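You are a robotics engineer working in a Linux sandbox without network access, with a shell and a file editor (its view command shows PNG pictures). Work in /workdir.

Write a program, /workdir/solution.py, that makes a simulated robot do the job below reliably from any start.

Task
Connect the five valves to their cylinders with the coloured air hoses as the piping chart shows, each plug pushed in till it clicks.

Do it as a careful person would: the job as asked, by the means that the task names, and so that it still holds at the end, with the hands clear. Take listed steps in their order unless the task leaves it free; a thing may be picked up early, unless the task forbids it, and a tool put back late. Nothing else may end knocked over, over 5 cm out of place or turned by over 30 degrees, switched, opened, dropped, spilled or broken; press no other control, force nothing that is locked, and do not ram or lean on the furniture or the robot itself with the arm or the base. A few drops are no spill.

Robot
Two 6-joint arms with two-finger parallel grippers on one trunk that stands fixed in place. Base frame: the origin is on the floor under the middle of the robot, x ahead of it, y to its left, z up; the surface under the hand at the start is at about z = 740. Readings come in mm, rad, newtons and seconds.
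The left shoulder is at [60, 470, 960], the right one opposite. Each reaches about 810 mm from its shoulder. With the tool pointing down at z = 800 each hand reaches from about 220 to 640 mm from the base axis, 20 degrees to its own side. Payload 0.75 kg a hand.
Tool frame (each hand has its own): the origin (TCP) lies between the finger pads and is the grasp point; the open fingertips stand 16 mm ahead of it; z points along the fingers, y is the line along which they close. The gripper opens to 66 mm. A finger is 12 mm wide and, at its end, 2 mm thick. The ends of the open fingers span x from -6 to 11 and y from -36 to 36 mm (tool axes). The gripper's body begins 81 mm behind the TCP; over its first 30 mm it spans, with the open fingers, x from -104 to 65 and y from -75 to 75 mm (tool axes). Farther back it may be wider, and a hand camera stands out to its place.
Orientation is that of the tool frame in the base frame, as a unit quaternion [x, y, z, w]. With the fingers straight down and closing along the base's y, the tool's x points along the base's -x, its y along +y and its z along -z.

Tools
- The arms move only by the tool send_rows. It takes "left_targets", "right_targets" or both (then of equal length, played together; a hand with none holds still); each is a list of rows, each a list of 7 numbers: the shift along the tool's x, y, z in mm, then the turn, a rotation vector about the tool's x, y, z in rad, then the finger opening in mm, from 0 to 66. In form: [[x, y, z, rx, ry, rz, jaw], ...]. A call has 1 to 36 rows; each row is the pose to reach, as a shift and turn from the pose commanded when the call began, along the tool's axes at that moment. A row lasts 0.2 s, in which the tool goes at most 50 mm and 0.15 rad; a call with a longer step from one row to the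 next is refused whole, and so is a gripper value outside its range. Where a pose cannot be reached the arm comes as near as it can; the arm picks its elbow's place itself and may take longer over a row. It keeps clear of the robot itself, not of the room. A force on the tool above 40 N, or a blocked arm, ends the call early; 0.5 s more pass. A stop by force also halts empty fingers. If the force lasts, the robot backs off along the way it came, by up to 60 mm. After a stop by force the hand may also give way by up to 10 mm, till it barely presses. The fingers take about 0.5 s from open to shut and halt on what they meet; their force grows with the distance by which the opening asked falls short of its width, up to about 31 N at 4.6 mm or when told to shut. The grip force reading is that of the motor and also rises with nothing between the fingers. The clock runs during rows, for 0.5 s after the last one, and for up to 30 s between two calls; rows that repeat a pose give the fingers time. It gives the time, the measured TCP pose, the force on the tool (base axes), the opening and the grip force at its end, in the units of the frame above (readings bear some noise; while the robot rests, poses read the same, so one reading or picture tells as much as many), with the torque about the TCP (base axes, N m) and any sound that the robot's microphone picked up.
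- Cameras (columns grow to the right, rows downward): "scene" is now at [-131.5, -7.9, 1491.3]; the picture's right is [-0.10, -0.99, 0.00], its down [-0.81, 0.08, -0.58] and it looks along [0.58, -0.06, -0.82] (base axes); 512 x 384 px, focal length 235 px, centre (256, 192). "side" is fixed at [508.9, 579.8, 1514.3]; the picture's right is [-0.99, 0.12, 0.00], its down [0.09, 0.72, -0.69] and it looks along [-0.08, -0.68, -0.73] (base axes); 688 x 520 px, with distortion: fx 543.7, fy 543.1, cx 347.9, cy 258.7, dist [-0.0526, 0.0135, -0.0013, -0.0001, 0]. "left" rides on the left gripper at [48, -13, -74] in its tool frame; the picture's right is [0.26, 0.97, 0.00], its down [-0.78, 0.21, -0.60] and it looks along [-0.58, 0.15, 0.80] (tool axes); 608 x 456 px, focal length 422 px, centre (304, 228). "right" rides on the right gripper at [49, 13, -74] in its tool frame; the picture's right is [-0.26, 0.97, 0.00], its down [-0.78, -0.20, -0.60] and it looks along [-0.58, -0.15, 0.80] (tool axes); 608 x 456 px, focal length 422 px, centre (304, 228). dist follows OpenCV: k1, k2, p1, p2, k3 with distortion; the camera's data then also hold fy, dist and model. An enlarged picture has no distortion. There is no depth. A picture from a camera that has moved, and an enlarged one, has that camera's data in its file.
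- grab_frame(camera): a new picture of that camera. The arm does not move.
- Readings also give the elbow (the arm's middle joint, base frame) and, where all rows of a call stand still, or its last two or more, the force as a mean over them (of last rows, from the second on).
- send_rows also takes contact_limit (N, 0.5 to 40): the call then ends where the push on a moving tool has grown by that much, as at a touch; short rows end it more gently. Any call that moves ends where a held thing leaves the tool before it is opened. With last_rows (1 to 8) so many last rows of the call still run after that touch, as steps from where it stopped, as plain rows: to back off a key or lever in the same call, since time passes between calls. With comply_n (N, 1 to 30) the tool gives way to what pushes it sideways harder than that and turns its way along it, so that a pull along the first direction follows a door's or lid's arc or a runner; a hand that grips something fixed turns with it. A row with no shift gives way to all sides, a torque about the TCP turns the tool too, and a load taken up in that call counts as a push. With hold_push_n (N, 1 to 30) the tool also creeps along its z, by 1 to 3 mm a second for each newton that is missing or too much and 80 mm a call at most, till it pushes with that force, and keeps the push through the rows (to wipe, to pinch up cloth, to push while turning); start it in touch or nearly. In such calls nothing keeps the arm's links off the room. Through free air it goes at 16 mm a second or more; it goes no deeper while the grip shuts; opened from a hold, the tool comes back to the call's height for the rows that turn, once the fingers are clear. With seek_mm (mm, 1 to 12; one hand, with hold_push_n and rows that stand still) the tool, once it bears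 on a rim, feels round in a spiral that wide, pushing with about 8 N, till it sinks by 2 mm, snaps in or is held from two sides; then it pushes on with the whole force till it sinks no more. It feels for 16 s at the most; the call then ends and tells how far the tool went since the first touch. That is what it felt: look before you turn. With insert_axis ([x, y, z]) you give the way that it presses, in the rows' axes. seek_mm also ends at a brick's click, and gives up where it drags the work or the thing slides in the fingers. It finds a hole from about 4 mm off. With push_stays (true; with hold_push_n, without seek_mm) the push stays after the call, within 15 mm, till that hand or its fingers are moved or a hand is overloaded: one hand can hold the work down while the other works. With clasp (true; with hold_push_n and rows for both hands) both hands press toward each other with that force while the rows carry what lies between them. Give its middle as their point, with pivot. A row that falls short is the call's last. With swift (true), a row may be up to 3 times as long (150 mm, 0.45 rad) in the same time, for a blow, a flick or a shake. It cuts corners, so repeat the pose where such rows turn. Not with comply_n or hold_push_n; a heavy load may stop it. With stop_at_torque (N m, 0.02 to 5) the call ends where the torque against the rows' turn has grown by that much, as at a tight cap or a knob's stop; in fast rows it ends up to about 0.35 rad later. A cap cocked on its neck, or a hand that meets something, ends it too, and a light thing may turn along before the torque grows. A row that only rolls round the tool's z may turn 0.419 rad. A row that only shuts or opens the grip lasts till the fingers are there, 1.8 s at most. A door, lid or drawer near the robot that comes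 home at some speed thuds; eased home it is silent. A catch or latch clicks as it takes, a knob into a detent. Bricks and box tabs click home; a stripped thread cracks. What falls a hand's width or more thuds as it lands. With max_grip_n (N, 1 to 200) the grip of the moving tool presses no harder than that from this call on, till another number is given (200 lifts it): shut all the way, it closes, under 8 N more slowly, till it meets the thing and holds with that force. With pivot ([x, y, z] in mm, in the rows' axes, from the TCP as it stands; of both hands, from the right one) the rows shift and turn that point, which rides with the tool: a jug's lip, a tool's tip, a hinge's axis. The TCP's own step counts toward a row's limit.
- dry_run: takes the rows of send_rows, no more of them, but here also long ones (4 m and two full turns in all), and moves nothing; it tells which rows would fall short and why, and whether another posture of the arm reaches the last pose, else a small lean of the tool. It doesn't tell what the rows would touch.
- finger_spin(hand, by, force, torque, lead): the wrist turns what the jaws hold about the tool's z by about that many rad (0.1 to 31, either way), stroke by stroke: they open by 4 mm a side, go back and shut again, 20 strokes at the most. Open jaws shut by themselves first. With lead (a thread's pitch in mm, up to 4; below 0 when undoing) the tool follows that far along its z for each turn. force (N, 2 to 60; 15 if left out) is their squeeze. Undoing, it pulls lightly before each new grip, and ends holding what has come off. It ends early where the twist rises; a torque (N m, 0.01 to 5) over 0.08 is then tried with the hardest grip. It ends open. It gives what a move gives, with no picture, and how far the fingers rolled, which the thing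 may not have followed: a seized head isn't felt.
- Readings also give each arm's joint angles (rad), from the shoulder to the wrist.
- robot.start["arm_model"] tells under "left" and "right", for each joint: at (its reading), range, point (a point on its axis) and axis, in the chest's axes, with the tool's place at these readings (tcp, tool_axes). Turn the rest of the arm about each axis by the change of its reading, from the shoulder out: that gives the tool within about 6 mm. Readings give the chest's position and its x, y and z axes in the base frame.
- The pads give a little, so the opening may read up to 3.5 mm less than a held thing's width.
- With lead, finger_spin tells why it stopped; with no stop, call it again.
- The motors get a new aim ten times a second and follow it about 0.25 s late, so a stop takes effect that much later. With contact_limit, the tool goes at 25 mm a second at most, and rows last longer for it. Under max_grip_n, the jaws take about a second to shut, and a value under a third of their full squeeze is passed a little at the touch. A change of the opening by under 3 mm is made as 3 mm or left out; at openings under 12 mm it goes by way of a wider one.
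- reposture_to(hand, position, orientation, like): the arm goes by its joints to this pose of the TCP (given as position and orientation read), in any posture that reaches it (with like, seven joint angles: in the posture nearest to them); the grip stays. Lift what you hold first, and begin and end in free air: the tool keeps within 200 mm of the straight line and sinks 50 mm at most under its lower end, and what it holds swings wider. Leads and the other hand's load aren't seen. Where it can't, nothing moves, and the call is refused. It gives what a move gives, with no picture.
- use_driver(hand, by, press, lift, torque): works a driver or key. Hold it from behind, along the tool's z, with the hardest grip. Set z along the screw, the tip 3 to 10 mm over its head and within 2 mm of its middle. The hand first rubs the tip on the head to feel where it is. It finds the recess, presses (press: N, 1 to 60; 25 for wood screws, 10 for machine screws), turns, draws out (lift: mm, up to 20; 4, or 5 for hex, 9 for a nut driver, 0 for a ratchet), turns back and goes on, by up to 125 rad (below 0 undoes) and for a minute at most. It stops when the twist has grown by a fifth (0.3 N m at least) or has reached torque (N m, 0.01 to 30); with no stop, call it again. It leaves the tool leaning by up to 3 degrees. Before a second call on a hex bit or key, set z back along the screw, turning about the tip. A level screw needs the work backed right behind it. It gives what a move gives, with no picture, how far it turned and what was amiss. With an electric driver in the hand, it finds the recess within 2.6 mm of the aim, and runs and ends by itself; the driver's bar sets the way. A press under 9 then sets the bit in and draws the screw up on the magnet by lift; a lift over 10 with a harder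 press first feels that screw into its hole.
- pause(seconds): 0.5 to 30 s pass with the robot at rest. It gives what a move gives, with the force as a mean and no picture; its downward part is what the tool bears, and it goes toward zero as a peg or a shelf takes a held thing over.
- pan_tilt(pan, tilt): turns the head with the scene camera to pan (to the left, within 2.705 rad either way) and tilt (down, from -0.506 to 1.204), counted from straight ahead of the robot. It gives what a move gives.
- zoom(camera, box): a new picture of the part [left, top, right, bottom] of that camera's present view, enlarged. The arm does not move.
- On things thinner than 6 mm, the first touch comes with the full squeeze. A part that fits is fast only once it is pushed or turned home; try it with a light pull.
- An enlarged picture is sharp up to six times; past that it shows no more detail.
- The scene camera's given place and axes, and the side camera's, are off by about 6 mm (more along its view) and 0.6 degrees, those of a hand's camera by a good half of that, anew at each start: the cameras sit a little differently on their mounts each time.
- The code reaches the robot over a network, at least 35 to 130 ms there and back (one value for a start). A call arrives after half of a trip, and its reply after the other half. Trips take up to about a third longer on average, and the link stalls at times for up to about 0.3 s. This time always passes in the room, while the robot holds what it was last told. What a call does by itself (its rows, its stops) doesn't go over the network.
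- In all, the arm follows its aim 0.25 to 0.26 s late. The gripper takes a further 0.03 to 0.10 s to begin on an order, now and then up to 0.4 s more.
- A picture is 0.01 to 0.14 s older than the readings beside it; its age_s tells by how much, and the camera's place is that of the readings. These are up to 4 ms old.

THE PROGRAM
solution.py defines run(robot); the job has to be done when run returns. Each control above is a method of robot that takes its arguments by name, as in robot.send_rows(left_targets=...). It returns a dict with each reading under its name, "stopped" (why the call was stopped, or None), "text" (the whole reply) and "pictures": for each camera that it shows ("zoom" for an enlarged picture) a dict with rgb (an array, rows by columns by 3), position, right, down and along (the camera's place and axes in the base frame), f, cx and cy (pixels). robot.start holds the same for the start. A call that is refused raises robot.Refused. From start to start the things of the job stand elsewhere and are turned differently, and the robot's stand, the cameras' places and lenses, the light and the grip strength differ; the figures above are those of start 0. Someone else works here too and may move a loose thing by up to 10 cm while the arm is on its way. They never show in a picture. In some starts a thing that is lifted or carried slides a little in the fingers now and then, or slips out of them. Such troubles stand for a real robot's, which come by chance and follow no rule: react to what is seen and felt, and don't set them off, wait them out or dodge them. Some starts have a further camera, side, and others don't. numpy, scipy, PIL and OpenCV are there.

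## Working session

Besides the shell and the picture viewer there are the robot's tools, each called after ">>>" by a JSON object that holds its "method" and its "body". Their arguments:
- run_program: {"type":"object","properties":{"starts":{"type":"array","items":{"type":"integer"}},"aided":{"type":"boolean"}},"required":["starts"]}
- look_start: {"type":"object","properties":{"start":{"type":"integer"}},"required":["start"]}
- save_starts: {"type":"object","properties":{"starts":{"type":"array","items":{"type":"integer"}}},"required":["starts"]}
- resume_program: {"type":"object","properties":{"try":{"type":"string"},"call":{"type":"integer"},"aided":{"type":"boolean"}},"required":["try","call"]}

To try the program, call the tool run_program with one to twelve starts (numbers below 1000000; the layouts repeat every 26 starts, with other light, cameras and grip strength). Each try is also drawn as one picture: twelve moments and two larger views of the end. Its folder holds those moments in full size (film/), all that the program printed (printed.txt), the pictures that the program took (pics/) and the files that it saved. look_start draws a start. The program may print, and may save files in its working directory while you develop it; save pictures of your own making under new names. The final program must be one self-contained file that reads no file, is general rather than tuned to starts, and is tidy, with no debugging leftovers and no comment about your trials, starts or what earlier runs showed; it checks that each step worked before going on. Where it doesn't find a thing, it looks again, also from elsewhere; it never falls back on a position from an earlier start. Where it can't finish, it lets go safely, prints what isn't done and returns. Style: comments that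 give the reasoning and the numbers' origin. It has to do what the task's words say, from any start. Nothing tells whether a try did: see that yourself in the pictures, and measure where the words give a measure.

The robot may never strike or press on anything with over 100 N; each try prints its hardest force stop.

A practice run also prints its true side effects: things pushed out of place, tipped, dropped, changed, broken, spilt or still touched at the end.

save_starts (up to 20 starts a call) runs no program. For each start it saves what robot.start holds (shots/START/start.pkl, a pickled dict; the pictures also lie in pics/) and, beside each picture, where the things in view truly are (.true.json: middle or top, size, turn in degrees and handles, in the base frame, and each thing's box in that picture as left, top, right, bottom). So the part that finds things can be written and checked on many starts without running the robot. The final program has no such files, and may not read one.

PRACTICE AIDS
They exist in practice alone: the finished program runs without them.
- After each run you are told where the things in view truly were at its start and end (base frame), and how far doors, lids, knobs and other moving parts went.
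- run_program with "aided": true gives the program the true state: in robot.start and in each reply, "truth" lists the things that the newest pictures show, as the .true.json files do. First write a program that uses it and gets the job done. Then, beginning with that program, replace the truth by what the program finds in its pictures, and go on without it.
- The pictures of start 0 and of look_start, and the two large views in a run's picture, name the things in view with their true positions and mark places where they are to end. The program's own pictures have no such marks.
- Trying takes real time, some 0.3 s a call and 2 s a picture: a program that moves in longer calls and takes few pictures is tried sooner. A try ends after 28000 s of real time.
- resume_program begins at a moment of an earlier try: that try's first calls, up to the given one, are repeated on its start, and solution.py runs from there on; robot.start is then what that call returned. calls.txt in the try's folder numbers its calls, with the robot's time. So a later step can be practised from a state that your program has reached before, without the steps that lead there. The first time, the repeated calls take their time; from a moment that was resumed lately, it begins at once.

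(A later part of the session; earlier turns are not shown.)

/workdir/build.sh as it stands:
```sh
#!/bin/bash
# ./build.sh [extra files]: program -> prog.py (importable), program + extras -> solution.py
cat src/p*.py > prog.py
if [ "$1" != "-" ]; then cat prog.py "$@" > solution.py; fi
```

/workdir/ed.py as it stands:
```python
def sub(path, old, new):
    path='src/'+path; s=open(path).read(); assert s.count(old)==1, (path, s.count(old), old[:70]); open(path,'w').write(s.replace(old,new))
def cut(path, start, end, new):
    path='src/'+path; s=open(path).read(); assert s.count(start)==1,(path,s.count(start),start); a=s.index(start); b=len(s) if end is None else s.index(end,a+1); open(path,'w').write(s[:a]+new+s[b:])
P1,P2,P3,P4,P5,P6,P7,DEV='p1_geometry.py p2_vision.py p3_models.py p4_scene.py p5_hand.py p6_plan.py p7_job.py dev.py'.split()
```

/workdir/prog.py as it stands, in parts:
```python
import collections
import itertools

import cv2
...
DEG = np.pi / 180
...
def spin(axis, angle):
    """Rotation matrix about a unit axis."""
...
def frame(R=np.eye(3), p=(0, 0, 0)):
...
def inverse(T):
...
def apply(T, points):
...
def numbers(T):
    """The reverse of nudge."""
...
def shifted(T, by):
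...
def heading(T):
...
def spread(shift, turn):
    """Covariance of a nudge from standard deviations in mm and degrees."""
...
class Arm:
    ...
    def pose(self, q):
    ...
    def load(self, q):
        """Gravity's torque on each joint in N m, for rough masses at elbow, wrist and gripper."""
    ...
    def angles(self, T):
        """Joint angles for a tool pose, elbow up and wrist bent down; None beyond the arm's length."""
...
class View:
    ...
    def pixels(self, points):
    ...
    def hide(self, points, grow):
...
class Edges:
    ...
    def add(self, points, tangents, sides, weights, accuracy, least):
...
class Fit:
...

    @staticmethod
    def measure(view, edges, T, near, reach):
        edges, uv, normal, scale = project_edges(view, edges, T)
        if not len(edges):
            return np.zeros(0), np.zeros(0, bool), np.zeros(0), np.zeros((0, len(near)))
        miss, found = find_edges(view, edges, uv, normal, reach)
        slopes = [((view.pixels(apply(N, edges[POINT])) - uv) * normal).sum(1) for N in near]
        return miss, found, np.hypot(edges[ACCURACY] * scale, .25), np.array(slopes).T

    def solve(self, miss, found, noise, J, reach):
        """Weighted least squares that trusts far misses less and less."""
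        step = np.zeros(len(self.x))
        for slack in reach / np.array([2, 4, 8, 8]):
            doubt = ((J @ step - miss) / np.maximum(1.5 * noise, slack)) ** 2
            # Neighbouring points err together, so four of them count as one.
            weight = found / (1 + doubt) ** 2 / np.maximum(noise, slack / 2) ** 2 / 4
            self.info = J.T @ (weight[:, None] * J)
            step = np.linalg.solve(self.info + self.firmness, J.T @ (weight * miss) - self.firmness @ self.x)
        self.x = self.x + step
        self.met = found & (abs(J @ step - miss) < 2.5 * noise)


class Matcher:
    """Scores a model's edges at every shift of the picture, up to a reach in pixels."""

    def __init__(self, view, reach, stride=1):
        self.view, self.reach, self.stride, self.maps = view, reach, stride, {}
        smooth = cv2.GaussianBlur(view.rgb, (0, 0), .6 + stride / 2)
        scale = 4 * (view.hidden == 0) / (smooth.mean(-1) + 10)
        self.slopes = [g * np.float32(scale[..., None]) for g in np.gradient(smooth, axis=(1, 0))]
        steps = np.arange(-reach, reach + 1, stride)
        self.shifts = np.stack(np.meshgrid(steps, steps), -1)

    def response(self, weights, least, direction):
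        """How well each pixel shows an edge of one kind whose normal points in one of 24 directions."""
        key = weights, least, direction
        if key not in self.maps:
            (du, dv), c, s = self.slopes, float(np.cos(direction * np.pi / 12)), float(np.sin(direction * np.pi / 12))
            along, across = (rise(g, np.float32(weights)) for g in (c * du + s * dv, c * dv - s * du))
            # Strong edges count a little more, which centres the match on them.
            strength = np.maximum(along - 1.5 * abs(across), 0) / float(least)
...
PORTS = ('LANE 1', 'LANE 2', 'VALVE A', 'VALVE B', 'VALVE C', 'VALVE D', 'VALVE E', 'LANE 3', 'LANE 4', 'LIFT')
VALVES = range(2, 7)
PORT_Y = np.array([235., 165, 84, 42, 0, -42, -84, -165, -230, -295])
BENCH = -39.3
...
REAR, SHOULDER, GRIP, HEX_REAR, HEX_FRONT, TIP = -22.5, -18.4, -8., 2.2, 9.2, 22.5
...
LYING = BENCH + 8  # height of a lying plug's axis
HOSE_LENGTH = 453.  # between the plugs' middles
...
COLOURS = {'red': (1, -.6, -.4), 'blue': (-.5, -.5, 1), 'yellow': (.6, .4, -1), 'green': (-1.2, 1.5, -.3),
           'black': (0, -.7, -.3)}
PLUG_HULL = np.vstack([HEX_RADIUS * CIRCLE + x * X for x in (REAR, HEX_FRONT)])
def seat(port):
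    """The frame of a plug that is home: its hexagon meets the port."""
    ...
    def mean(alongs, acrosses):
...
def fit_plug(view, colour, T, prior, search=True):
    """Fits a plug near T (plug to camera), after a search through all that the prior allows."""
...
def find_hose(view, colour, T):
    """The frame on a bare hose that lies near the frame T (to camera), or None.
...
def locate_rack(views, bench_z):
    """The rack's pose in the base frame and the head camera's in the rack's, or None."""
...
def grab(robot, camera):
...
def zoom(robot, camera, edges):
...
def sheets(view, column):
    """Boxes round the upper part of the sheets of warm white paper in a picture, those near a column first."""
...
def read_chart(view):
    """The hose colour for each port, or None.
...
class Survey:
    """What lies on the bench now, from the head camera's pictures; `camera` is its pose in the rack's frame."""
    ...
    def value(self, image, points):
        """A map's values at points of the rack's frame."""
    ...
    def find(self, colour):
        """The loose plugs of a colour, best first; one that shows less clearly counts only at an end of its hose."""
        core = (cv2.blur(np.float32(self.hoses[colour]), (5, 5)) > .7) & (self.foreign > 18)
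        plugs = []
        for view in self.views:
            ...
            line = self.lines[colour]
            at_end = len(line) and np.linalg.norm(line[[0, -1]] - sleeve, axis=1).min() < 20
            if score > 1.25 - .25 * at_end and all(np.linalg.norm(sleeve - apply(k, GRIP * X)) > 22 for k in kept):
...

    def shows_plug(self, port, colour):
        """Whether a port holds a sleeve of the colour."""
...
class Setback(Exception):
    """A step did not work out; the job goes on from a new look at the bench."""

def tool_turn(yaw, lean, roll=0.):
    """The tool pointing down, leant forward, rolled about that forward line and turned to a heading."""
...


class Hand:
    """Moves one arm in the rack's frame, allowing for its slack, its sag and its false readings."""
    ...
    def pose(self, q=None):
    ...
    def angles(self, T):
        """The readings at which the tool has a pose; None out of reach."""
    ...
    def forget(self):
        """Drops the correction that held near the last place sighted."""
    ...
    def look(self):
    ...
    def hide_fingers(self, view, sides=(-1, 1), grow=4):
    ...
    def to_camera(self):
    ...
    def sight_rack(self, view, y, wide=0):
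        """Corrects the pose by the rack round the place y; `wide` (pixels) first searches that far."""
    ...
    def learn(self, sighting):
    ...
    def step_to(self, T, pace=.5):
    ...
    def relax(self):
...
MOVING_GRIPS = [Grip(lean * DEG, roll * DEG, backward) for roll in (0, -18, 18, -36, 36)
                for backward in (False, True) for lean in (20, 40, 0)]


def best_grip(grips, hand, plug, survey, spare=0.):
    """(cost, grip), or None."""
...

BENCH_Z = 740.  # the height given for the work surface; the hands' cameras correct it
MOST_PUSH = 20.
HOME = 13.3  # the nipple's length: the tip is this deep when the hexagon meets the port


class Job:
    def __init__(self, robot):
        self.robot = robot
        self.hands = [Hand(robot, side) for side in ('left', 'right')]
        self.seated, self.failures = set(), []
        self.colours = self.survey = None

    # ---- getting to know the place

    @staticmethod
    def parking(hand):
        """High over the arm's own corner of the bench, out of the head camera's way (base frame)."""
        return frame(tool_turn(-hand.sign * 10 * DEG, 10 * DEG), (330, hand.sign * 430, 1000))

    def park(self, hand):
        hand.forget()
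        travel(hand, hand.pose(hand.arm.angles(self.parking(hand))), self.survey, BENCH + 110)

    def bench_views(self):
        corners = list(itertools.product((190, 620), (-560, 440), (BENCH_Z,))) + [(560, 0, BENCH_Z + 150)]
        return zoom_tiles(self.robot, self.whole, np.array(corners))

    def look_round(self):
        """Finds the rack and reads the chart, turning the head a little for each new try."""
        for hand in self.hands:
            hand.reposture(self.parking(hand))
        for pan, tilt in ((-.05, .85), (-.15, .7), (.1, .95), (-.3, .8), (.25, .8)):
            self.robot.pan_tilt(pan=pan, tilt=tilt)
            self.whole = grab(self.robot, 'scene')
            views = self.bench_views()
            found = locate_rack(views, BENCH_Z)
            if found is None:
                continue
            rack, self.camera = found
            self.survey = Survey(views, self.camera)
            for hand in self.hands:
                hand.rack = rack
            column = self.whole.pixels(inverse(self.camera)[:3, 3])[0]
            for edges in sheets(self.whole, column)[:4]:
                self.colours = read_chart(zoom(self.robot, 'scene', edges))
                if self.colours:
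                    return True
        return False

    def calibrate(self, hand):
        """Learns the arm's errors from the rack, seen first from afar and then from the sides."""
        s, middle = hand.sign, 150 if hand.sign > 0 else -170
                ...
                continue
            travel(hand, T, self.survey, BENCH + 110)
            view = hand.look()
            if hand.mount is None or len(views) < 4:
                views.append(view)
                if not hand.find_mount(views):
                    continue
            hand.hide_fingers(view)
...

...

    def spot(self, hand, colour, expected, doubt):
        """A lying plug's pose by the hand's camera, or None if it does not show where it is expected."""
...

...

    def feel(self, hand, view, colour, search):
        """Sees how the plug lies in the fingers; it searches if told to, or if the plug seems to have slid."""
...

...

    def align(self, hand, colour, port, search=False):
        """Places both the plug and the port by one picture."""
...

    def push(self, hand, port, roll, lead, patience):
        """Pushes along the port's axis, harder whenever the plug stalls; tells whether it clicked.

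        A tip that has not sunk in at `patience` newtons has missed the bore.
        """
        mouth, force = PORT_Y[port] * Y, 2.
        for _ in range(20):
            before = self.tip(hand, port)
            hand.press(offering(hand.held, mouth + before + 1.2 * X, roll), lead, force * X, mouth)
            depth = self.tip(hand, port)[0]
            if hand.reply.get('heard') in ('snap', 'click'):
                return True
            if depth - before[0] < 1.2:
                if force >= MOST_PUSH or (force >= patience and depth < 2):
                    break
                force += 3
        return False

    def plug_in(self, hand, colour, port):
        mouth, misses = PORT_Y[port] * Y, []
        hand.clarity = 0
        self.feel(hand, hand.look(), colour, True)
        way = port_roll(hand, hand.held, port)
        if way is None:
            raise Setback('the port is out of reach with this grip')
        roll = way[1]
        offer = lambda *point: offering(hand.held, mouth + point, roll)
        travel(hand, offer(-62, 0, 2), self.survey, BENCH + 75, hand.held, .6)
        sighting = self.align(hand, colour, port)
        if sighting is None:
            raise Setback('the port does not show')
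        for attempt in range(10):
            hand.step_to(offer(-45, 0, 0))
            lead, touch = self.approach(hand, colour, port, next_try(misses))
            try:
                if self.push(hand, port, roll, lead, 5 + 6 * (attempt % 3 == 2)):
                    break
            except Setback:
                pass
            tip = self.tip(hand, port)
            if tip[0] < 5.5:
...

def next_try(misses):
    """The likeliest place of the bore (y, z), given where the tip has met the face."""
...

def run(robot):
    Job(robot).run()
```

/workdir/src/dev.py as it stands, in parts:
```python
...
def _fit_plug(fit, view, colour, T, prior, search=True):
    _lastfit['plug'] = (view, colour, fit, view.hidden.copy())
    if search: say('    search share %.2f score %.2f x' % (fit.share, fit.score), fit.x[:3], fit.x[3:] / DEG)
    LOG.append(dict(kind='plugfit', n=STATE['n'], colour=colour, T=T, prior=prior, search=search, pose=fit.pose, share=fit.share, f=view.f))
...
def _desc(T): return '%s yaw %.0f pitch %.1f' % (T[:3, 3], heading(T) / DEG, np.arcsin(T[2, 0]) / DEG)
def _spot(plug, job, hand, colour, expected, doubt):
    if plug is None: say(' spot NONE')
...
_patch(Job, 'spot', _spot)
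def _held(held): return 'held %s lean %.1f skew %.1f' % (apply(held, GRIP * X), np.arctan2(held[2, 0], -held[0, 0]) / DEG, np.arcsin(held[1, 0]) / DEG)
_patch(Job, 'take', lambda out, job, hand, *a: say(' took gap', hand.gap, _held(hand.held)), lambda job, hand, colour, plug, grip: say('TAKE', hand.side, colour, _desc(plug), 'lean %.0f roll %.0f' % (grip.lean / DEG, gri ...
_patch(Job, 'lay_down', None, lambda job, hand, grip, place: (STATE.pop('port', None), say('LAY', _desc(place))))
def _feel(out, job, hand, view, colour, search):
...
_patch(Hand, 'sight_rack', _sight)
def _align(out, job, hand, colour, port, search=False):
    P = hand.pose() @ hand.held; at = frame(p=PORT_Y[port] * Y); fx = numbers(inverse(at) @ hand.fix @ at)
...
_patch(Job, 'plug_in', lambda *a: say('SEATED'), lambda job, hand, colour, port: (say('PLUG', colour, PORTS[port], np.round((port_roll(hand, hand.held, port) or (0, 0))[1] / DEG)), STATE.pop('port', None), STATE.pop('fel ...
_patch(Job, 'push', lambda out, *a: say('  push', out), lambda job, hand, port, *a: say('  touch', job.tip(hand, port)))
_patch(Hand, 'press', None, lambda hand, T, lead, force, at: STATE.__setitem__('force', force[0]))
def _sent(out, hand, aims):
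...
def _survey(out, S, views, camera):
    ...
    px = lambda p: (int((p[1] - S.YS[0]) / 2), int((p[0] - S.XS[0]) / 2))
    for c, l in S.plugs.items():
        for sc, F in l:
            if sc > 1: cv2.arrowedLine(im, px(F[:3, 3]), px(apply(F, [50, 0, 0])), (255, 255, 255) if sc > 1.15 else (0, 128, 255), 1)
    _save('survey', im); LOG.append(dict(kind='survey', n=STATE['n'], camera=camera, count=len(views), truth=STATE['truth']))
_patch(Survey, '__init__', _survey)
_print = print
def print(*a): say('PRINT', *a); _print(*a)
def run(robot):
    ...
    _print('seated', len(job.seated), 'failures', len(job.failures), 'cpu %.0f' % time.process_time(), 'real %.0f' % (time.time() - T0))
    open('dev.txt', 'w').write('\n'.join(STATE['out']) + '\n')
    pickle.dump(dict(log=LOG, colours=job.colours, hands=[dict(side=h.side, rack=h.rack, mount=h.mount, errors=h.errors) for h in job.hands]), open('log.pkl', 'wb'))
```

View /workdir/v/a.png

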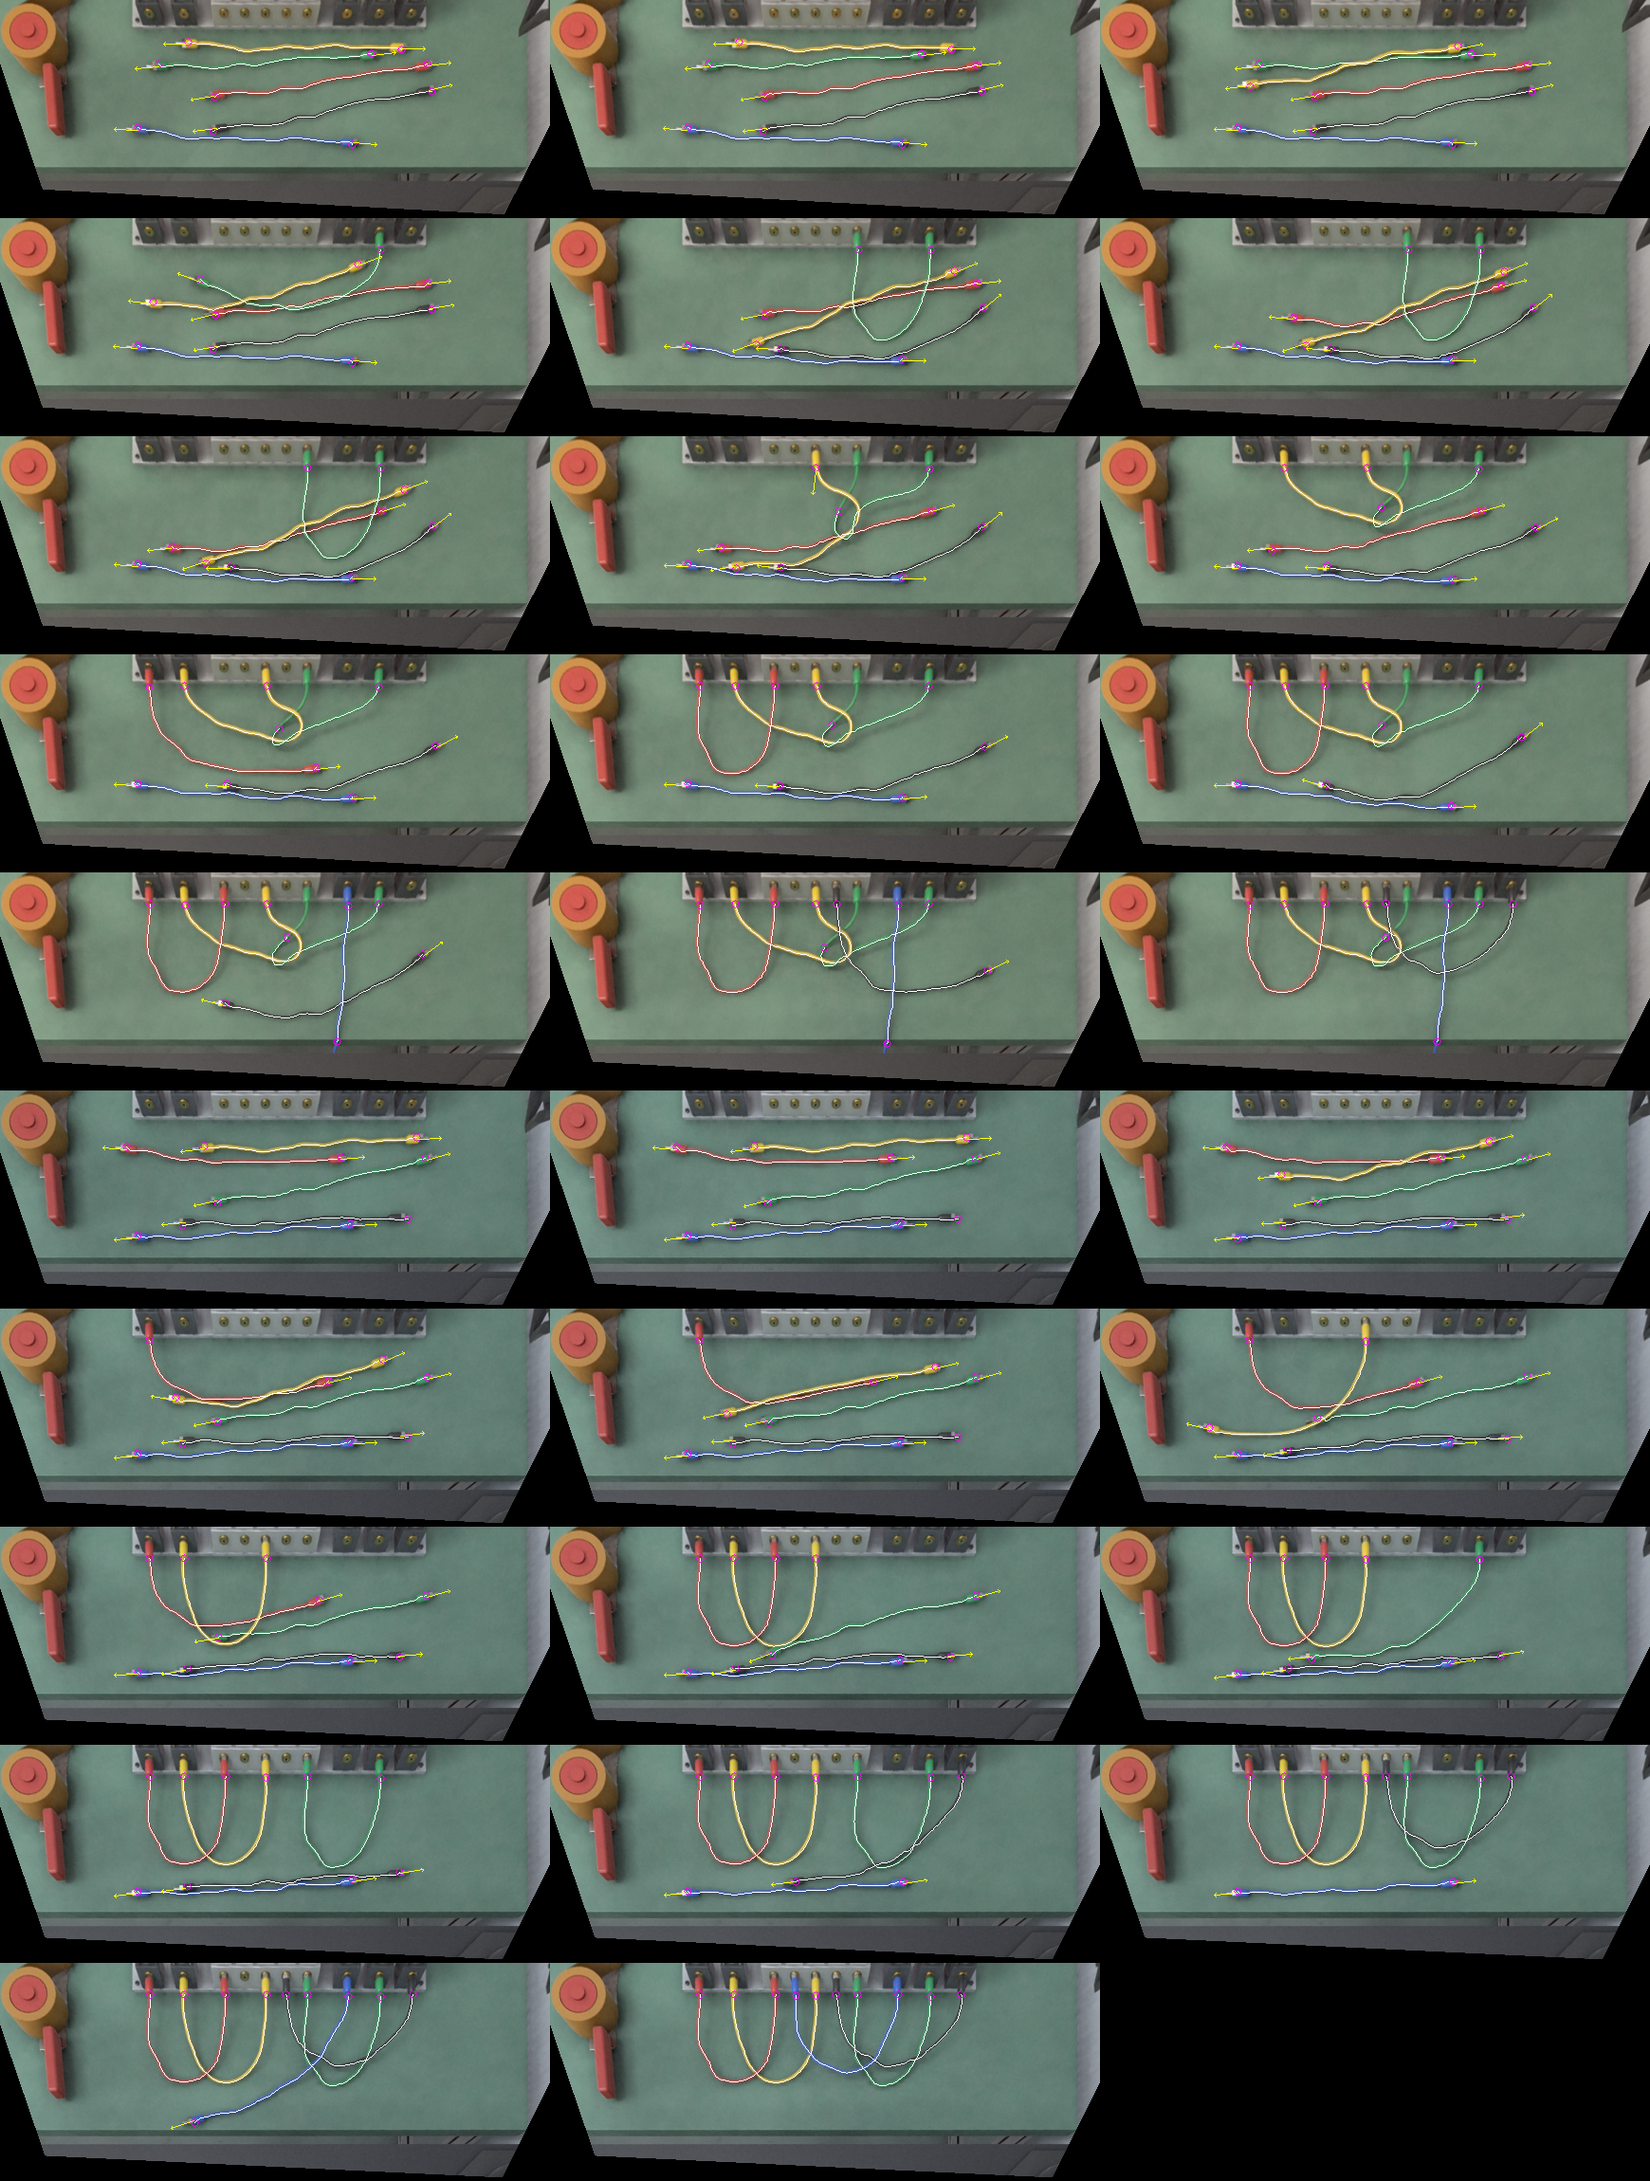

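```bash
cd /workdir && python3 - <<'E'
from ed import *
sub(P4," & (self.foreign > 18)\n"," & (self.foreign > 18) & (self.grid[..., 0] < -18)\n")
sub(P4,"line[[0, -1]] - sleeve, axis=1).min() < 20","line[[0, -1]] - plug[:3, 3], axis=1).min() < 28")
sub(P5,'''def tool_turn(''','''class Link:
    """The robot's controls. A refusal becomes a Setback, and a click counts whichever call reports it."""

    def __init__(self, robot):
        self.robot, self.start, self.clicks = robot, robot.start, 0

    def __getattr__(self, control):
        def call(**arguments):
            try:
                reply = getattr(self.robot, control)(**arguments)
            except self.robot.Refused as refusal:
                raise Setback(str(refusal))
            self.clicks += any(sound in str(reply.get('heard')) for sound in ('snap', 'click'))
            return reply
        return call


def tool_turn(''')
sub(P6,'''for backward in (False, True) for lean in (20, 40, 0)]
''','''for backward in (False, True) for lean in (20, 40, 0)]
# A bare hose is only 6 mm high, so both fingertips have to come down flat on the bench.
HOSE_GRIPS = [Grip(lean * DEG, 0, backward) for lean in (0, 15) for backward in (False, True)]
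''')
cut(P7,"BENCH_Z = 740.","    # ---- getting to know",'''BENCH_Z = 740.  # the height given for the work surface; the hands' cameras correct it
MOST_PUSH = 20.
HEAD_TURNS = ((-.05, .85), (-.15, .7), (.1, .95), (-.3, .8), (.25, .8))  # pan and tilt

# A hand takes a hose at `handle`, which is its plug or (`bare`) the hose itself, and plugs it in,
# or else lays it down at `place`.
Step = collections.namedtuple('Step', 'cost colour port hand grip handle bare place')


class Job:
    def __init__(self, robot):
        self.robot = Link(robot)
        self.hands = [Hand(self.robot, side) for side in ('left', 'right')]
        self.head_turns = list(HEAD_TURNS)
        self.colours = self.survey = self.whole = self.camera = self.last_colour = None
        self.seated = set()
        self.tries = collections.Counter()  # per port
        self.stuck = collections.Counter()  # per port, the setbacks since its plug was last laid elsewhere

''')
cut(P7,"    def park(self","    def bench_views",'''    def park(self, hand):
        hand.forget()
        try:
            travel(hand, hand.pose(hand.arm.angles(self.parking(hand))), self.survey, BENCH + 110)
        except Setback:
            with contextlib.suppress(Setback):
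                hand.step_to(shifted(hand.pose(), 90 * Z - 30 * X))
            hand.reposture(self.parking(hand))

''')
cut(P7,"    def look_round(self","    def calibrate",'''    def look_round(self):
        """Finds the rack, and reads the chart if that is still to do, with the head turned anew for each try."""
        while self.head_turns:
            pan, tilt = self.head_turns.pop(0)
            self.robot.pan_tilt(pan=pan, tilt=tilt)
            self.whole = grab(self.robot, 'scene')
            views = self.bench_views()
            found = locate_rack(views, BENCH_Z)
            if found is None:
                continue
            rack, self.camera = found
            self.survey = Survey(views, self.camera)
            if self.colours:
                return True
            for hand in self.hands:
                hand.rack = rack
            column = self.whole.pixels(inverse(self.camera)[:3, 3])[0]
            for edges in sheets(self.whole, column)[:4]:
                self.colours = read_chart(zoom(self.robot, 'scene', edges))
                if self.colours:
                    return True
        return False

''')
sub(P7,'''            travel(hand, T, self.survey, BENCH + 110)
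            view = hand.look()
''','''            try:
                travel(hand, T, self.survey, BENCH + 110)
            except Setback:
                continue
            view = hand.look()
''')
cut(P7,"    def spot(self","    def feel(",'''    @staticmethod
    def spot(hand, step, expected, doubt):
        """The handle's pose by the hand's camera, or None if it does not show where it is expected."""
        view, T = hand.look(), hand.to_camera()
        hand.hide_fingers(view)
        if step.bare:
            found = find_hose(view, step.colour, T @ expected)
            return None if found is None else inverse(T) @ found
        fit = fit_plug(view, step.colour, T @ level(expected), doubt)
        return inverse(T) @ fit.pose if fit.share > .55 else None

    def take(self, step):
        """Grips a plug or a hose that lies on the bench, and lifts it."""
        hand, grip, handle = step.hand, step.grip, step.handle
        hand.jaw = 40.
        travel(hand, grip.poses(handle)[0], self.survey, BENCH + 110)
        seen = self.spot(hand, step, handle, spread([7, 6, 3.5], [40, 3, 5]))
        hand.jaw = OPENING
        if seen is None:
            # Another hose may cross the line of sight; from higher up it does not.
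            hand.step_to(shifted(grip.poses(handle)[1], 45 * Z))
            seen = self.spot(hand, step, handle, spread([7, 6, 3.5], [40, 5, 7]))
        if seen is None:
            raise Setback('it is not where it was')
        for _ in range(3):
            handle = seen
            if grip.cost(hand, handle, self.survey, -4) is None:
                raise Setback('it lies awkwardly')
            hand.step_to(grip.poses(handle)[1])
            seen = self.spot(hand, step, handle, spread([3.5, 2.5, 2], [40, 2, 2.5]))
            if seen is None:
                break
            off = numbers(inverse(hand.pose()) @ grip.poses(seen)[1])
            if np.linalg.norm(off[:3]) < 7 and np.linalg.norm(off[3:]) < 5 * DEG:
                handle = seen
                break
        goal = grip.poses(handle)[2]
        hand.step_to(shifted(goal, 13 * Z))
        # The last 1.5 mm make sure that the fingertips are down at the bench.
        for above in (7, 2, -1.5):
            hand.glide(goal[:3, 3] + above * Z - hand.pose()[:3, 3])
        hand.set_jaw(0.)
        self.check_grip(step)
        hand.held = centred(inverse(hand.pose()) @ handle)
        hand.step_to(shifted(hand.pose(), 45 * Z))
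        self.check_grip(step)

    @staticmethod
    def check_grip(step):
        """The pads give by some 1.5 mm on the 15 mm sleeve and on the 6 mm hose."""
        if abs(step.hand.gap - (4.7 if step.bare else 13.7)) > 2.5:
            raise Setback('the fingers shut to %.0f mm' % step.hand.gap)

''')
cut(P7,"    def align(self","    @staticmethod\n    def tip",'''    def align(self, hand, colour, port, search=False, wide=0):
        """Places both the plug and the port by one picture."""
        view = hand.look()
        self.feel(hand, view, colour, search)
        hand.hide_fingers(view)
        view.hide(apply(hand.mount @ hand.held, PLUG_HULL), 3)
        for other in self.seated:
            view.hide(apply(hand.to_camera() @ seat(other), PLUG_HULL), 5)
        return hand.sight_rack(view, PORT_Y[port], wide)

''')
cut(P7,"    def push(self","def next_try",'''    def push(self, hand, port, roll, lead, patience):
        """Pushes along the port's axis, harder whenever the plug stalls, until it clicks.

        A tip that has not sunk in at `patience` newtons has missed the bore.
        """
        mouth, force, clicks = PORT_Y[port] * Y, 2., self.robot.clicks
        goal = self.tip(hand, port)
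        for _ in range(20):
            before = self.tip(hand, port)
            # At its mouth the bore centres the tip, and from there the push keeps its line.
            goal = np.r_[before[0] + 1.2, (before if before[0] < 2.5 else goal)[1:]]
            hand.press(offering(hand.held, mouth + goal, roll), lead, force * X, mouth)
            depth = self.tip(hand, port)[0]
            if self.robot.clicks > clicks:
                return
            if depth - before[0] < 1.2:
                if force >= MOST_PUSH or (force >= patience and depth < 2):
                    return
                force += 3

    def plug_in(self, hand, colour, port):
        mouth, misses, clicks = PORT_Y[port] * Y, [], self.robot.clicks
        hand.clarity = 0
        self.feel(hand, hand.look(), colour, True)
        way = port_roll(hand, hand.held, port)
        if way is None:
            raise Setback('the port is out of reach with this grip')
        roll = way[1]
        offer = lambda *point: offering(hand.held, mouth + point, roll)
        travel(hand, offer(-62, 0, 2), self.survey, BENCH + 75, hand.held, .6)
        sighting = self.align(hand, colour, port)
        if sighting is None:
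            hand.step_to(offer(-70, 0, 20))
            sighting = self.align(hand, colour, port, wide=24)
        if sighting is None:
            raise Setback('the port does not show')
        for attempt in range(10):
            hand.step_to(offer(-45, 0, 0))
            lead, touch = self.approach(hand, colour, port, next_try(misses))
            with contextlib.suppress(Setback):
                self.push(hand, port, roll, lead, 5 + 6 * (attempt % 3 == 2))
            hand.relax()
            if self.robot.clicks > clicks:
                break
            if self.tip(hand, port)[0] < 5.5:
                misses.append(touch)
            for back in (4, 10):
                hand.step_to(shifted(hand.pose(), -back * X))
            hand.step_to(offer(-62, 0, 2))
            self.align(hand, colour, port, True)
        else:
            raise Setback('the plug does not go in')
        self.seated.add(port)
        hand.held = None
        hand.set_jaw(OPENING - 3)
        T = hand.pose()
        hand.step_to(shifted(T, -14 * X + 14 * T[:3, :3] @ [-np.sin(LEAN), 0, -np.cos(LEAN)]))
        hand.step_to(shifted(T, -55 * X + 55 * Z))
        hand.learn(sighting)

    # ---- choosing what to do

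    def ports(self, colour):
        return [port for port, c in enumerate(self.colours) if c == colour]

    def loose_ends(self, colour):
        """For each empty port of a hose: the port, its plug (None if that does not show), and the line from there."""
        line, ports = self.survey.lines[colour], self.ports(colour)
        if len(line) < 12:
            return []
        # The ends are shared out so that the hose does not cross itself, unless one is seated already.
        taken = [port for port in ports if port in self.seated]
        nearness = [-np.linalg.norm(end - PORT_Y[taken[0]] * Y) * (1 if taken[0] == ports[0] else -1) if taken else end[1]
                    for end in line[[0, -1]]]
        lines = (line, line[::-1]) if nearness[0] > nearness[1] else (line[::-1], line)
        ends = []
        for port, line in zip(ports, lines):
            plugs = [plug for plug in self.survey.plugs[colour]
                     if taken or np.diff(np.linalg.norm(line[[0, -1]] - plug[:3, 3], axis=1)) > 0]
            ends += [(port, plugs[0] if plugs else None, line)] * (port not in taken)
        return ends

    def crowding(self, colour, plug):
        return self.survey.crowding(plug, set(COLOURS) - {colour})

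    def direct(self, colour, port, plug, spare=0.):
        """The step that takes a plug straight to its port, or None."""
        steps = []
        for hand, cost in self.reachers[port]:
            grip = best_grip(PLUGGING_GRIPS, hand, plug, self.survey, spare)
            if grip:
                steps.append(Step(cost + grip[0], colour, port, hand, grip[1], plug, False, None))
        return cheapest(steps)

    def moving(self, colour, port, handle, ahead=0.):
        """The step that lays a plug where it can be gripped for its port, or None.

        The handle is the plug itself, or a place on the hose with the plug so many mm ahead of it.
        """
        grips = [(grip.cost(hand, handle, self.survey), hand, grip) for hand in self.hands
                 for grip in (HOSE_GRIPS if ahead else MOVING_GRIPS)]
        grips = sorted((g for g in grips if g[0] is not None), key=lambda g: g[0])[:8]
        # From a seated plug the hose runs straight for some 85 mm before it bends.
        anchors = [(-90, PORT_Y[p], LYING) for p in self.ports(colour) if p in self.seated]
        reach = .88 * (HOSE_LENGTH - 85 - ahead)
        places = []
        for x, dy, turn in itertools.product(range(-115, -206, -30), range(-200, 201, 40), range(-150, 151, 25)):
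            place = frame(spin(Z, heading(handle) + turn * DEG), (x, handle[1, 3] + dy, LYING))
            plug, way = place @ frame(p=.9 * ahead * X), np.linalg.norm(place[:3, 3] - handle[:3, 3])
            if (grips and way > min(35 + 20 * self.tries[port], 100) and abs(heading(place)) < 115 * DEG
                    and self.survey.value(self.survey.foreign, plug[None, :3, 3]) > 50
                    and all(.45 * reach < np.linalg.norm(place[:3, 3] - anchor) < reach for anchor in anchors)):
                # A turn is dear, since the hose springs most of the way back.
                places.append((way / 4 + abs(turn) + 100 * self.crowding(colour, plug), place, plug))
        for cost, place, plug in sorted(places, key=lambda p: p[0])[:120]:
            onward = self.direct(colour, port, plug, 8)
            if onward and onward.cost < 40:
                for grip_cost, hand, grip in grips:
                    if grip.cost(hand, place, self.survey) is not None:
                        return Step(40 + cost / 2 + grip_cost, colour, port, hand, grip, handle, ahead > 0, place)
        return None

    def tugging(self, colour, port, line):
        """The step that frees a plug by its hose: from under others, off the rack or up over the bench's edge."""
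        hidden = np.clip(HOSE_LENGTH - 5 * len(line), 0, 180)
        handles = []
        for i in range(10, min(len(line) - 20, 50), 3):
            way = line[i - 3] - line[i + 3]
            handle = frame(spin(Z, np.arctan2(way[1], way[0])), line[i]) @ frame(p=-GRIP * X)
            # Near the rack a hose may hang in the air, where the head camera misplaces it.
            handles.append((5 * i + 300 * self.crowding(colour, handle) + 2 * max(0, line[i, 0] + 60), handle, 5 * i))
        handles = [h for h in sorted(handles, key=lambda h: h[0])
                   if any(best_grip(HOSE_GRIPS, hand, h[1], self.survey) for hand in self.hands)]
        skip = min(self.stuck[port] // 4, len(handles) // 2)  # another place for each round of setbacks
        for cost, handle, along in handles[skip:skip + 4]:
            step = self.moving(colour, port, handle, along + hidden)
            if step:
                return step._replace(cost=step.cost + 100)
        return None

    def step_for(self, colour, port, plug, line):
        """The plainest step for one end; setbacks lead on to the more roundabout ones."""
        crowding = 0 if plug is None else self.crowding(colour, plug)
        ways = [lambda: plug is not None and self.direct(colour, port, plug),
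                lambda: plug is not None and self.moving(colour, port, plug),
                lambda: self.tugging(colour, port, line)]
        first = (0, 2 if crowding > .5 else 0, 1, 2)[self.stuck[port] % 4]
        step = next(filter(None, (way() for way in ways[first:] + ways[:first])), None)
        return step and step._replace(cost=step.cost + 25 * (port in VALVES) + 100 * crowding + 30 * self.stuck[port])

    def next_step(self):
        """The hose to work on, and the cheapest way to get on with it.

        A hose that is begun is finished, unless a loose one covers its plug. Otherwise the one nearest
        the rack comes first, since the loops of connected hoses would trap it. Its outer port comes
        first, which pulls the other end toward the arm that needs it.
        """
        self.reachers = [[(hand, way[0]) for hand in self.hands
                          if (way := port_roll(hand, inverse(PLUGGING_GRIPS[0].tool), port))]
                         if port not in self.seated else [] for port in range(len(PORTS))]
        ends = {colour: ends for colour in COLOURS if (ends := self.loose_ends(colour))}

        def urgency(colour):
            begun = colour == self.last_colour or len(ends[colour]) == 1
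            covered = min(self.survey.crowding(frame(p=line[0]) if plug is None else plug, set(ends) - {colour})
                          for _, plug, line in ends[colour])
            tries = sum(self.tries[port] for port, _, _ in ends[colour])
            return -self.survey.lines[colour][:, 0].mean() - 300 * begun + 400 * covered ** 2 + 100 * max(0, tries - 3)

        for colour in sorted(ends, key=urgency):
            step = cheapest(self.step_for(colour, *end) for end in ends[colour])
            if step:
                return step
        return None

    # ---- doing it

    def recover(self, hand, grip):
        """After a setback: takes the force off, and lays down what the hand holds."""
        with contextlib.suppress(Setback):
            hand.relax()
            if hand.held is not None and hand.gap > 3:
                plug = hand.pose() @ hand.held
                hand.step_to(shifted(hand.pose(), -15 * X * (plug[0, 3] > -60)))
                for x, dy in itertools.product((-120, -170), (0, 60, -60, 120)):
                    place = frame(spin(Z, heading(plug)), (min(plug[0, 3], x), plug[1, 3] + hand.sign * dy, LYING))
                    if grip.cost(hand, place, self.survey) is not None:
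                        return self.lay_down(hand, grip, place)
        with contextlib.suppress(Setback):
            self.let_go(hand)

    def carry_out(self, step):
        self.last_colour = step.colour
        self.tries[step.port] += 1
        try:
            self.take(step)
            if step.place is None:
                self.plug_in(step.hand, step.colour, step.port)
            else:
                self.lay_down(step.hand, step.grip, step.place)
                self.stuck[step.port] = 0
        except (Setback, np.linalg.LinAlgError) as setback:
            print('Setback with the %s hose for %s: %s' % (step.colour, PORTS[step.port], setback))
            self.stuck[step.port] += 1
            self.recover(step.hand, step.grip)
        self.park(step.hand)

    def check_ports(self):
        """Looks at the bench afresh; a plug that clicked has to show in its port, too."""
        self.survey = Survey(self.bench_views(), self.camera)
        self.seated = {port for port in self.seated if self.survey.shows_plug(port, self.colours[port])}

    def work(self):
        for hand in self.hands:
            hand.reposture(self.parking(hand))
        if not self.look_round():
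            raise Setback('the rack or the chart cannot be made out')
        for hand in self.hands:
            if not self.calibrate(hand):
                raise Setback('the %s hand does not see the rack' % hand.side)
        # Ten plugs take about fifteen steps; four times as many leave room for bad luck.
        for _ in range(60):
            self.check_ports()
            if len(self.seated) == len(PORTS):
                return
            step = self.next_step()
            if step:
                self.carry_out(step)
            elif not self.look_round():
                raise Setback('no loose plug can be seen or reached')
        self.check_ports()


def cheapest(steps):
    return min(filter(None, steps), key=lambda step: step.cost, default=None)


''')
cut(P7,"def run(robot):",None,'''def run(robot):
    job = Job(robot)
    try:
        job.work()
    except Setback as setback:
        print('Stopped: %s' % setback)
    empty = [name for port, name in enumerate(PORTS) if port not in job.seated]
    print('Not connected: ' + ', '.join(empty) if empty else 'All ten plugs have clicked into their ports.')
''')
sub(P1,"import collections\n","import collections\nimport contextlib\n")
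# dev
sub(DEV,"share %.2f score %.2f x' % (fit.share, fit.score)","share %.2f x' % fit.share")
cut(DEV,"def _spot(","def _held",'''_old_spot = Job.spot
def _spot(hand, step, expected, doubt):
    plug = _old_spot(hand, step, expected, doubt)
    if plug is None: say(' spot NONE')
    else: say(' spot', _desc(plug), 'moved', plug[:3, 3] - expected[:3, 3])
    if not step.bare: _save('spot', _plugpic())
    return plug
Job.spot = staticmethod(_spot)
def _hose(F, view, colour, T):
    im = _img(view)
    for G, c in ((T, (0, 0, 255)), (F, (255, 255, 0))):
        if G is not None: cv2.polylines(im, [view.pixels(apply(G, [[GRIP - 18, 0, -5], [GRIP + 18, 0, -5]])).astype(int)], False, c, 1)
    _save('spot', im)
_patch(None, 'find_hose', _hose)
''')
cut(DEV,"_patch(Job, 'take'","_patch(Job, 'lay_down'",'''_patch(Job, 'take', lambda out, job, s: say(' took gap', s.hand.gap, _held(s.hand.held)), lambda job, s: say('TAKE', s.hand.side, s.colour, PORTS[s.port], _desc(s.handle), 'lean %.0f roll %.0f' % (s.grip.lean / DEG, s.grip.roll / DEG), 'back' * s.grip.backward, 'BARE' * bool(s.bare), 'crowd %.2f' % job.crowding(s.colour, s.handle)))
''')
sub(DEV,"def _align(out, job, hand, colour, port, search=False):","def _align(out, job, hand, colour, port, search=False, wide=0):")
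sub(DEV,"lambda out, *a: say('  push', out)","lambda out, job, hand, port, *a: say('  push', job.robot.clicks > len(job.seated), 'f', STATE.get('lastf'), 'depth %.1f' % job.tip(hand, port)[0], 'lag0 %.0f' % (1e3 * (hand.aim - hand.q)[0]))")
sub(DEV,"STATE.__setitem__('force', force[0])","STATE.update(force=force[0], lastf=force[0])")
cut(DEV,"    for c, l in S.plugs.items():","    _save('survey'",'''    for c, l in S.lines.items():
        if len(l): [cv2.circle(im, px(p), 4, (255, 255, 255), 1) for p in l[[0, -1]]]
    for c, l in S.plugs.items():
        for F in l: cv2.arrowedLine(im, px(F[:3, 3]), px(apply(F, [50, 0, 0])), (255, 255, 255), 1)
''')
cut(DEV,"def run(robot):","    open('dev.txt'",'''def run(robot):
    job = Job(Spy(robot))
    try:
        if 'RESUME' in globals(): RESUME(job)
        job.work()
    except Exception: say(traceback.format_exc()); _print(traceback.format_exc()[-500:])
    _print('seated', len(job.seated), 'steps', job.tries.total(), 'cpu %.0f' % time.process_time(), 'real %.0f' % (time.time() - T0))
''')
sub(DEV,"def print(*a): say('PRINT', *a); _print(*a)","def print(*a): say('PRINT', *a)")
E
cat > t13.py <<'E'
from t12 import *
import sys,prog
def mkjob(run,D):
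    class R: start=pickle.load(open('shots/%d/start.pkl'%(int(run.split('start')[1])%26),'rb'));Refused=Exception
    j=Job(R);j.colours=D['colours']
    for h,d in zip(j.hands,D['hands']): h.rack,h.mount,h.errors=d['rack'],d['mount'],d['errors']
    return j
def desc(s):
    d=lambda T:'%s %.0f'%(np.round(T[:2,3]),heading(T)/DEG)
    return s and '%s %s %s cost %.0f %s lean %.0f roll %.0f %s %s %s'%(s.colour,PORTS[s.port],s.hand.side,s.cost,d(s.handle),s.grip.lean/DEG,s.grip.roll/DEG,'back'*s.grip.backward,'BARE'*bool(s.bare),'' if s.place is None else '-> '+d(s.place))
if __name__=='__main__':
    run=sys.argv[1];want=list(map(int,sys.argv[2:]))
    for n,views,cam,D in surveys(run):
        if want and n not in want: continue
        j=mkjob(run,D);j.survey=S=Survey(views,cam);j.seated={p for p,c in enumerate(D['colours']) if S.shows_plug(p,c)}
        if 9 in j.seated and np.linalg.norm(S.lines['black'][[0,-1],:2]-(0,-295),axis=1).min()>30: j.seated.discard(9)
        t=time.time();s=j.next_step();print(n,desc(s),'%.1fs'%(time.time()-t))
        if s:
            t=time.time();e=[e for e in j.loose_ends(s.colour) if e[0]==s.port][0];print('      tug',desc(j.tugging(s.colour,s.port,e[2])),'%.1fs'%(time.time()-t))
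E
./build.sh - && python3 t13.py runs/021_start0
```

```text
7 yellow LANE 2 left cost 95 [-33. 164.] 90 lean 0 roll 36 back  -> [-115.  244.] 90 0.6s
      tug None 0.1s
31 yellow LANE 2 left cost 95 [-33. 164.] 89 lean 0 roll 36 back  -> [-115.  244.] 89 0.7s
      tug None 0.1s
49 green LANE 4 right cost 24 [ -58. -225.] -87 lean 40 roll 24    0.5s
      tug None 0.1s
106 green VALVE E right cost 44 [-75. 138.] 69 lean 40 roll 0    0.3s
      tug green VALVE E left cost 156 [-87. 100.] 67 lean 0 roll 0  BARE -> [-175.   20.] 67 0.1s
164 red LANE 1 left cost 56 [-143.  108.] 101 lean 0 roll 0   -> [-175.  228.] 101 0.5s
      tug red LANE 1 left cost 151 [-135.   67.] 92 lean 0 roll 0  BARE -> [-175.  147.] 92 0.2s
182 yellow VALVE C right cost 37 [ -54. -296.] -67 lean 40 roll 12    0.5s
      tug yellow VALVE C right cost 146 [ -88. -185.] -80 lean 0 roll 0  BARE -> [-115. -225.] -80 0.1s
202 yellow VALVE C right cost 37 [ -54. -296.] -67 lean 40 roll 12    0.5s
      tug yellow VALVE C right cost 146 [ -84. -214.] -75 lean 15 roll 0  BARE -> [-115. -254.] -75 0.2s
243 yellow LANE 2 left cost 111 [-216.  171.] 98 lean 20 roll 0   -> [-175.  251.] 98 0.4s
      tug yellow LANE 2 left cost 149 [-209.  127.] 92 lean 0 roll 0  BARE -> [-145.  167.] 92 0.1s
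309 red LANE 1 left cost 12 [-178.  199.] 92 lean 40 roll -12    0.2s
      tug red LANE 1 left cost 145 [-176.  157.] 86 lean 0 roll 0  BARE -> [-175.  197.] 86 0.1s
349 red VALVE A left cost 25 [-182. -107.] -84 lean 40 roll 0    0.2s
      tug red VALVE A right cost 145 [-187.  -66.] -89 lean 0 roll 0  BARE -> [-175.  -26.] -89 0.1s
390 black LIFT right cost 8 [-136. -361.] -62 lean 40 roll 0    0.2s
      tug black LIFT right cost 145 [-156. -323.] -64 lean 0 roll 0  BARE -> [-115. -323.] -64 0.1s
413 black LIFT right cost 8 [-116. -332.] -53 lean 40 roll 0    0.2s
      tug black LIFT right cost 145 [-143. -298.] -55 lean 0 roll 0  BARE -> [-145. -338.] -55 0.1s
510 blue VALVE B right cost 211 [-256. -155.] 169 lean 0 roll 0  BARE -> [-205. -195.] 94 0.2s
      tug blue VALVE B right cost 186 [-256. -155.] 169 lean 0 roll 0  BARE -> [-205. -195.] 94 0.1s
553 black LIFT right cost 8 [-149. -362.] -64 lean 40 roll 0    0.1s
      tug black LIFT right cost 145 [-167. -327.] -67 lean 0 roll 0  BARE -> [-175. -287.] -67 0.1s
594 blue VALVE B right cost 209 [-256. -154.] 169 lean 0 roll 0  BARE -> [-205. -154.] 94 0.1s
      tug blue VALVE B right cost 184 [-256. -154.] 169 lean 0 roll 0  BARE -> [-205. -154.] 94 0.1s
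```

```bash
cd /workdir && python3 - <<'E'
from ed import *
cut(P7,"    def check_ports","    def work(",'''    def check_ports(self):
        """Looks at the bench afresh. A port counts as empty again if its plug lies on the bench instead."""
        self.survey = Survey(self.bench_views(), self.camera)
        for port, colour in enumerate(self.colours):
            loose = len(set(self.ports(colour)) - self.seated)
            if len(self.survey.plugs[colour]) > loose and not self.survey.shows_plug(port, colour):
                self.seated.discard(port)

''')
E
./build.sh src/dev.py && python3 -c "import solution"
```

```text
(no output)
```

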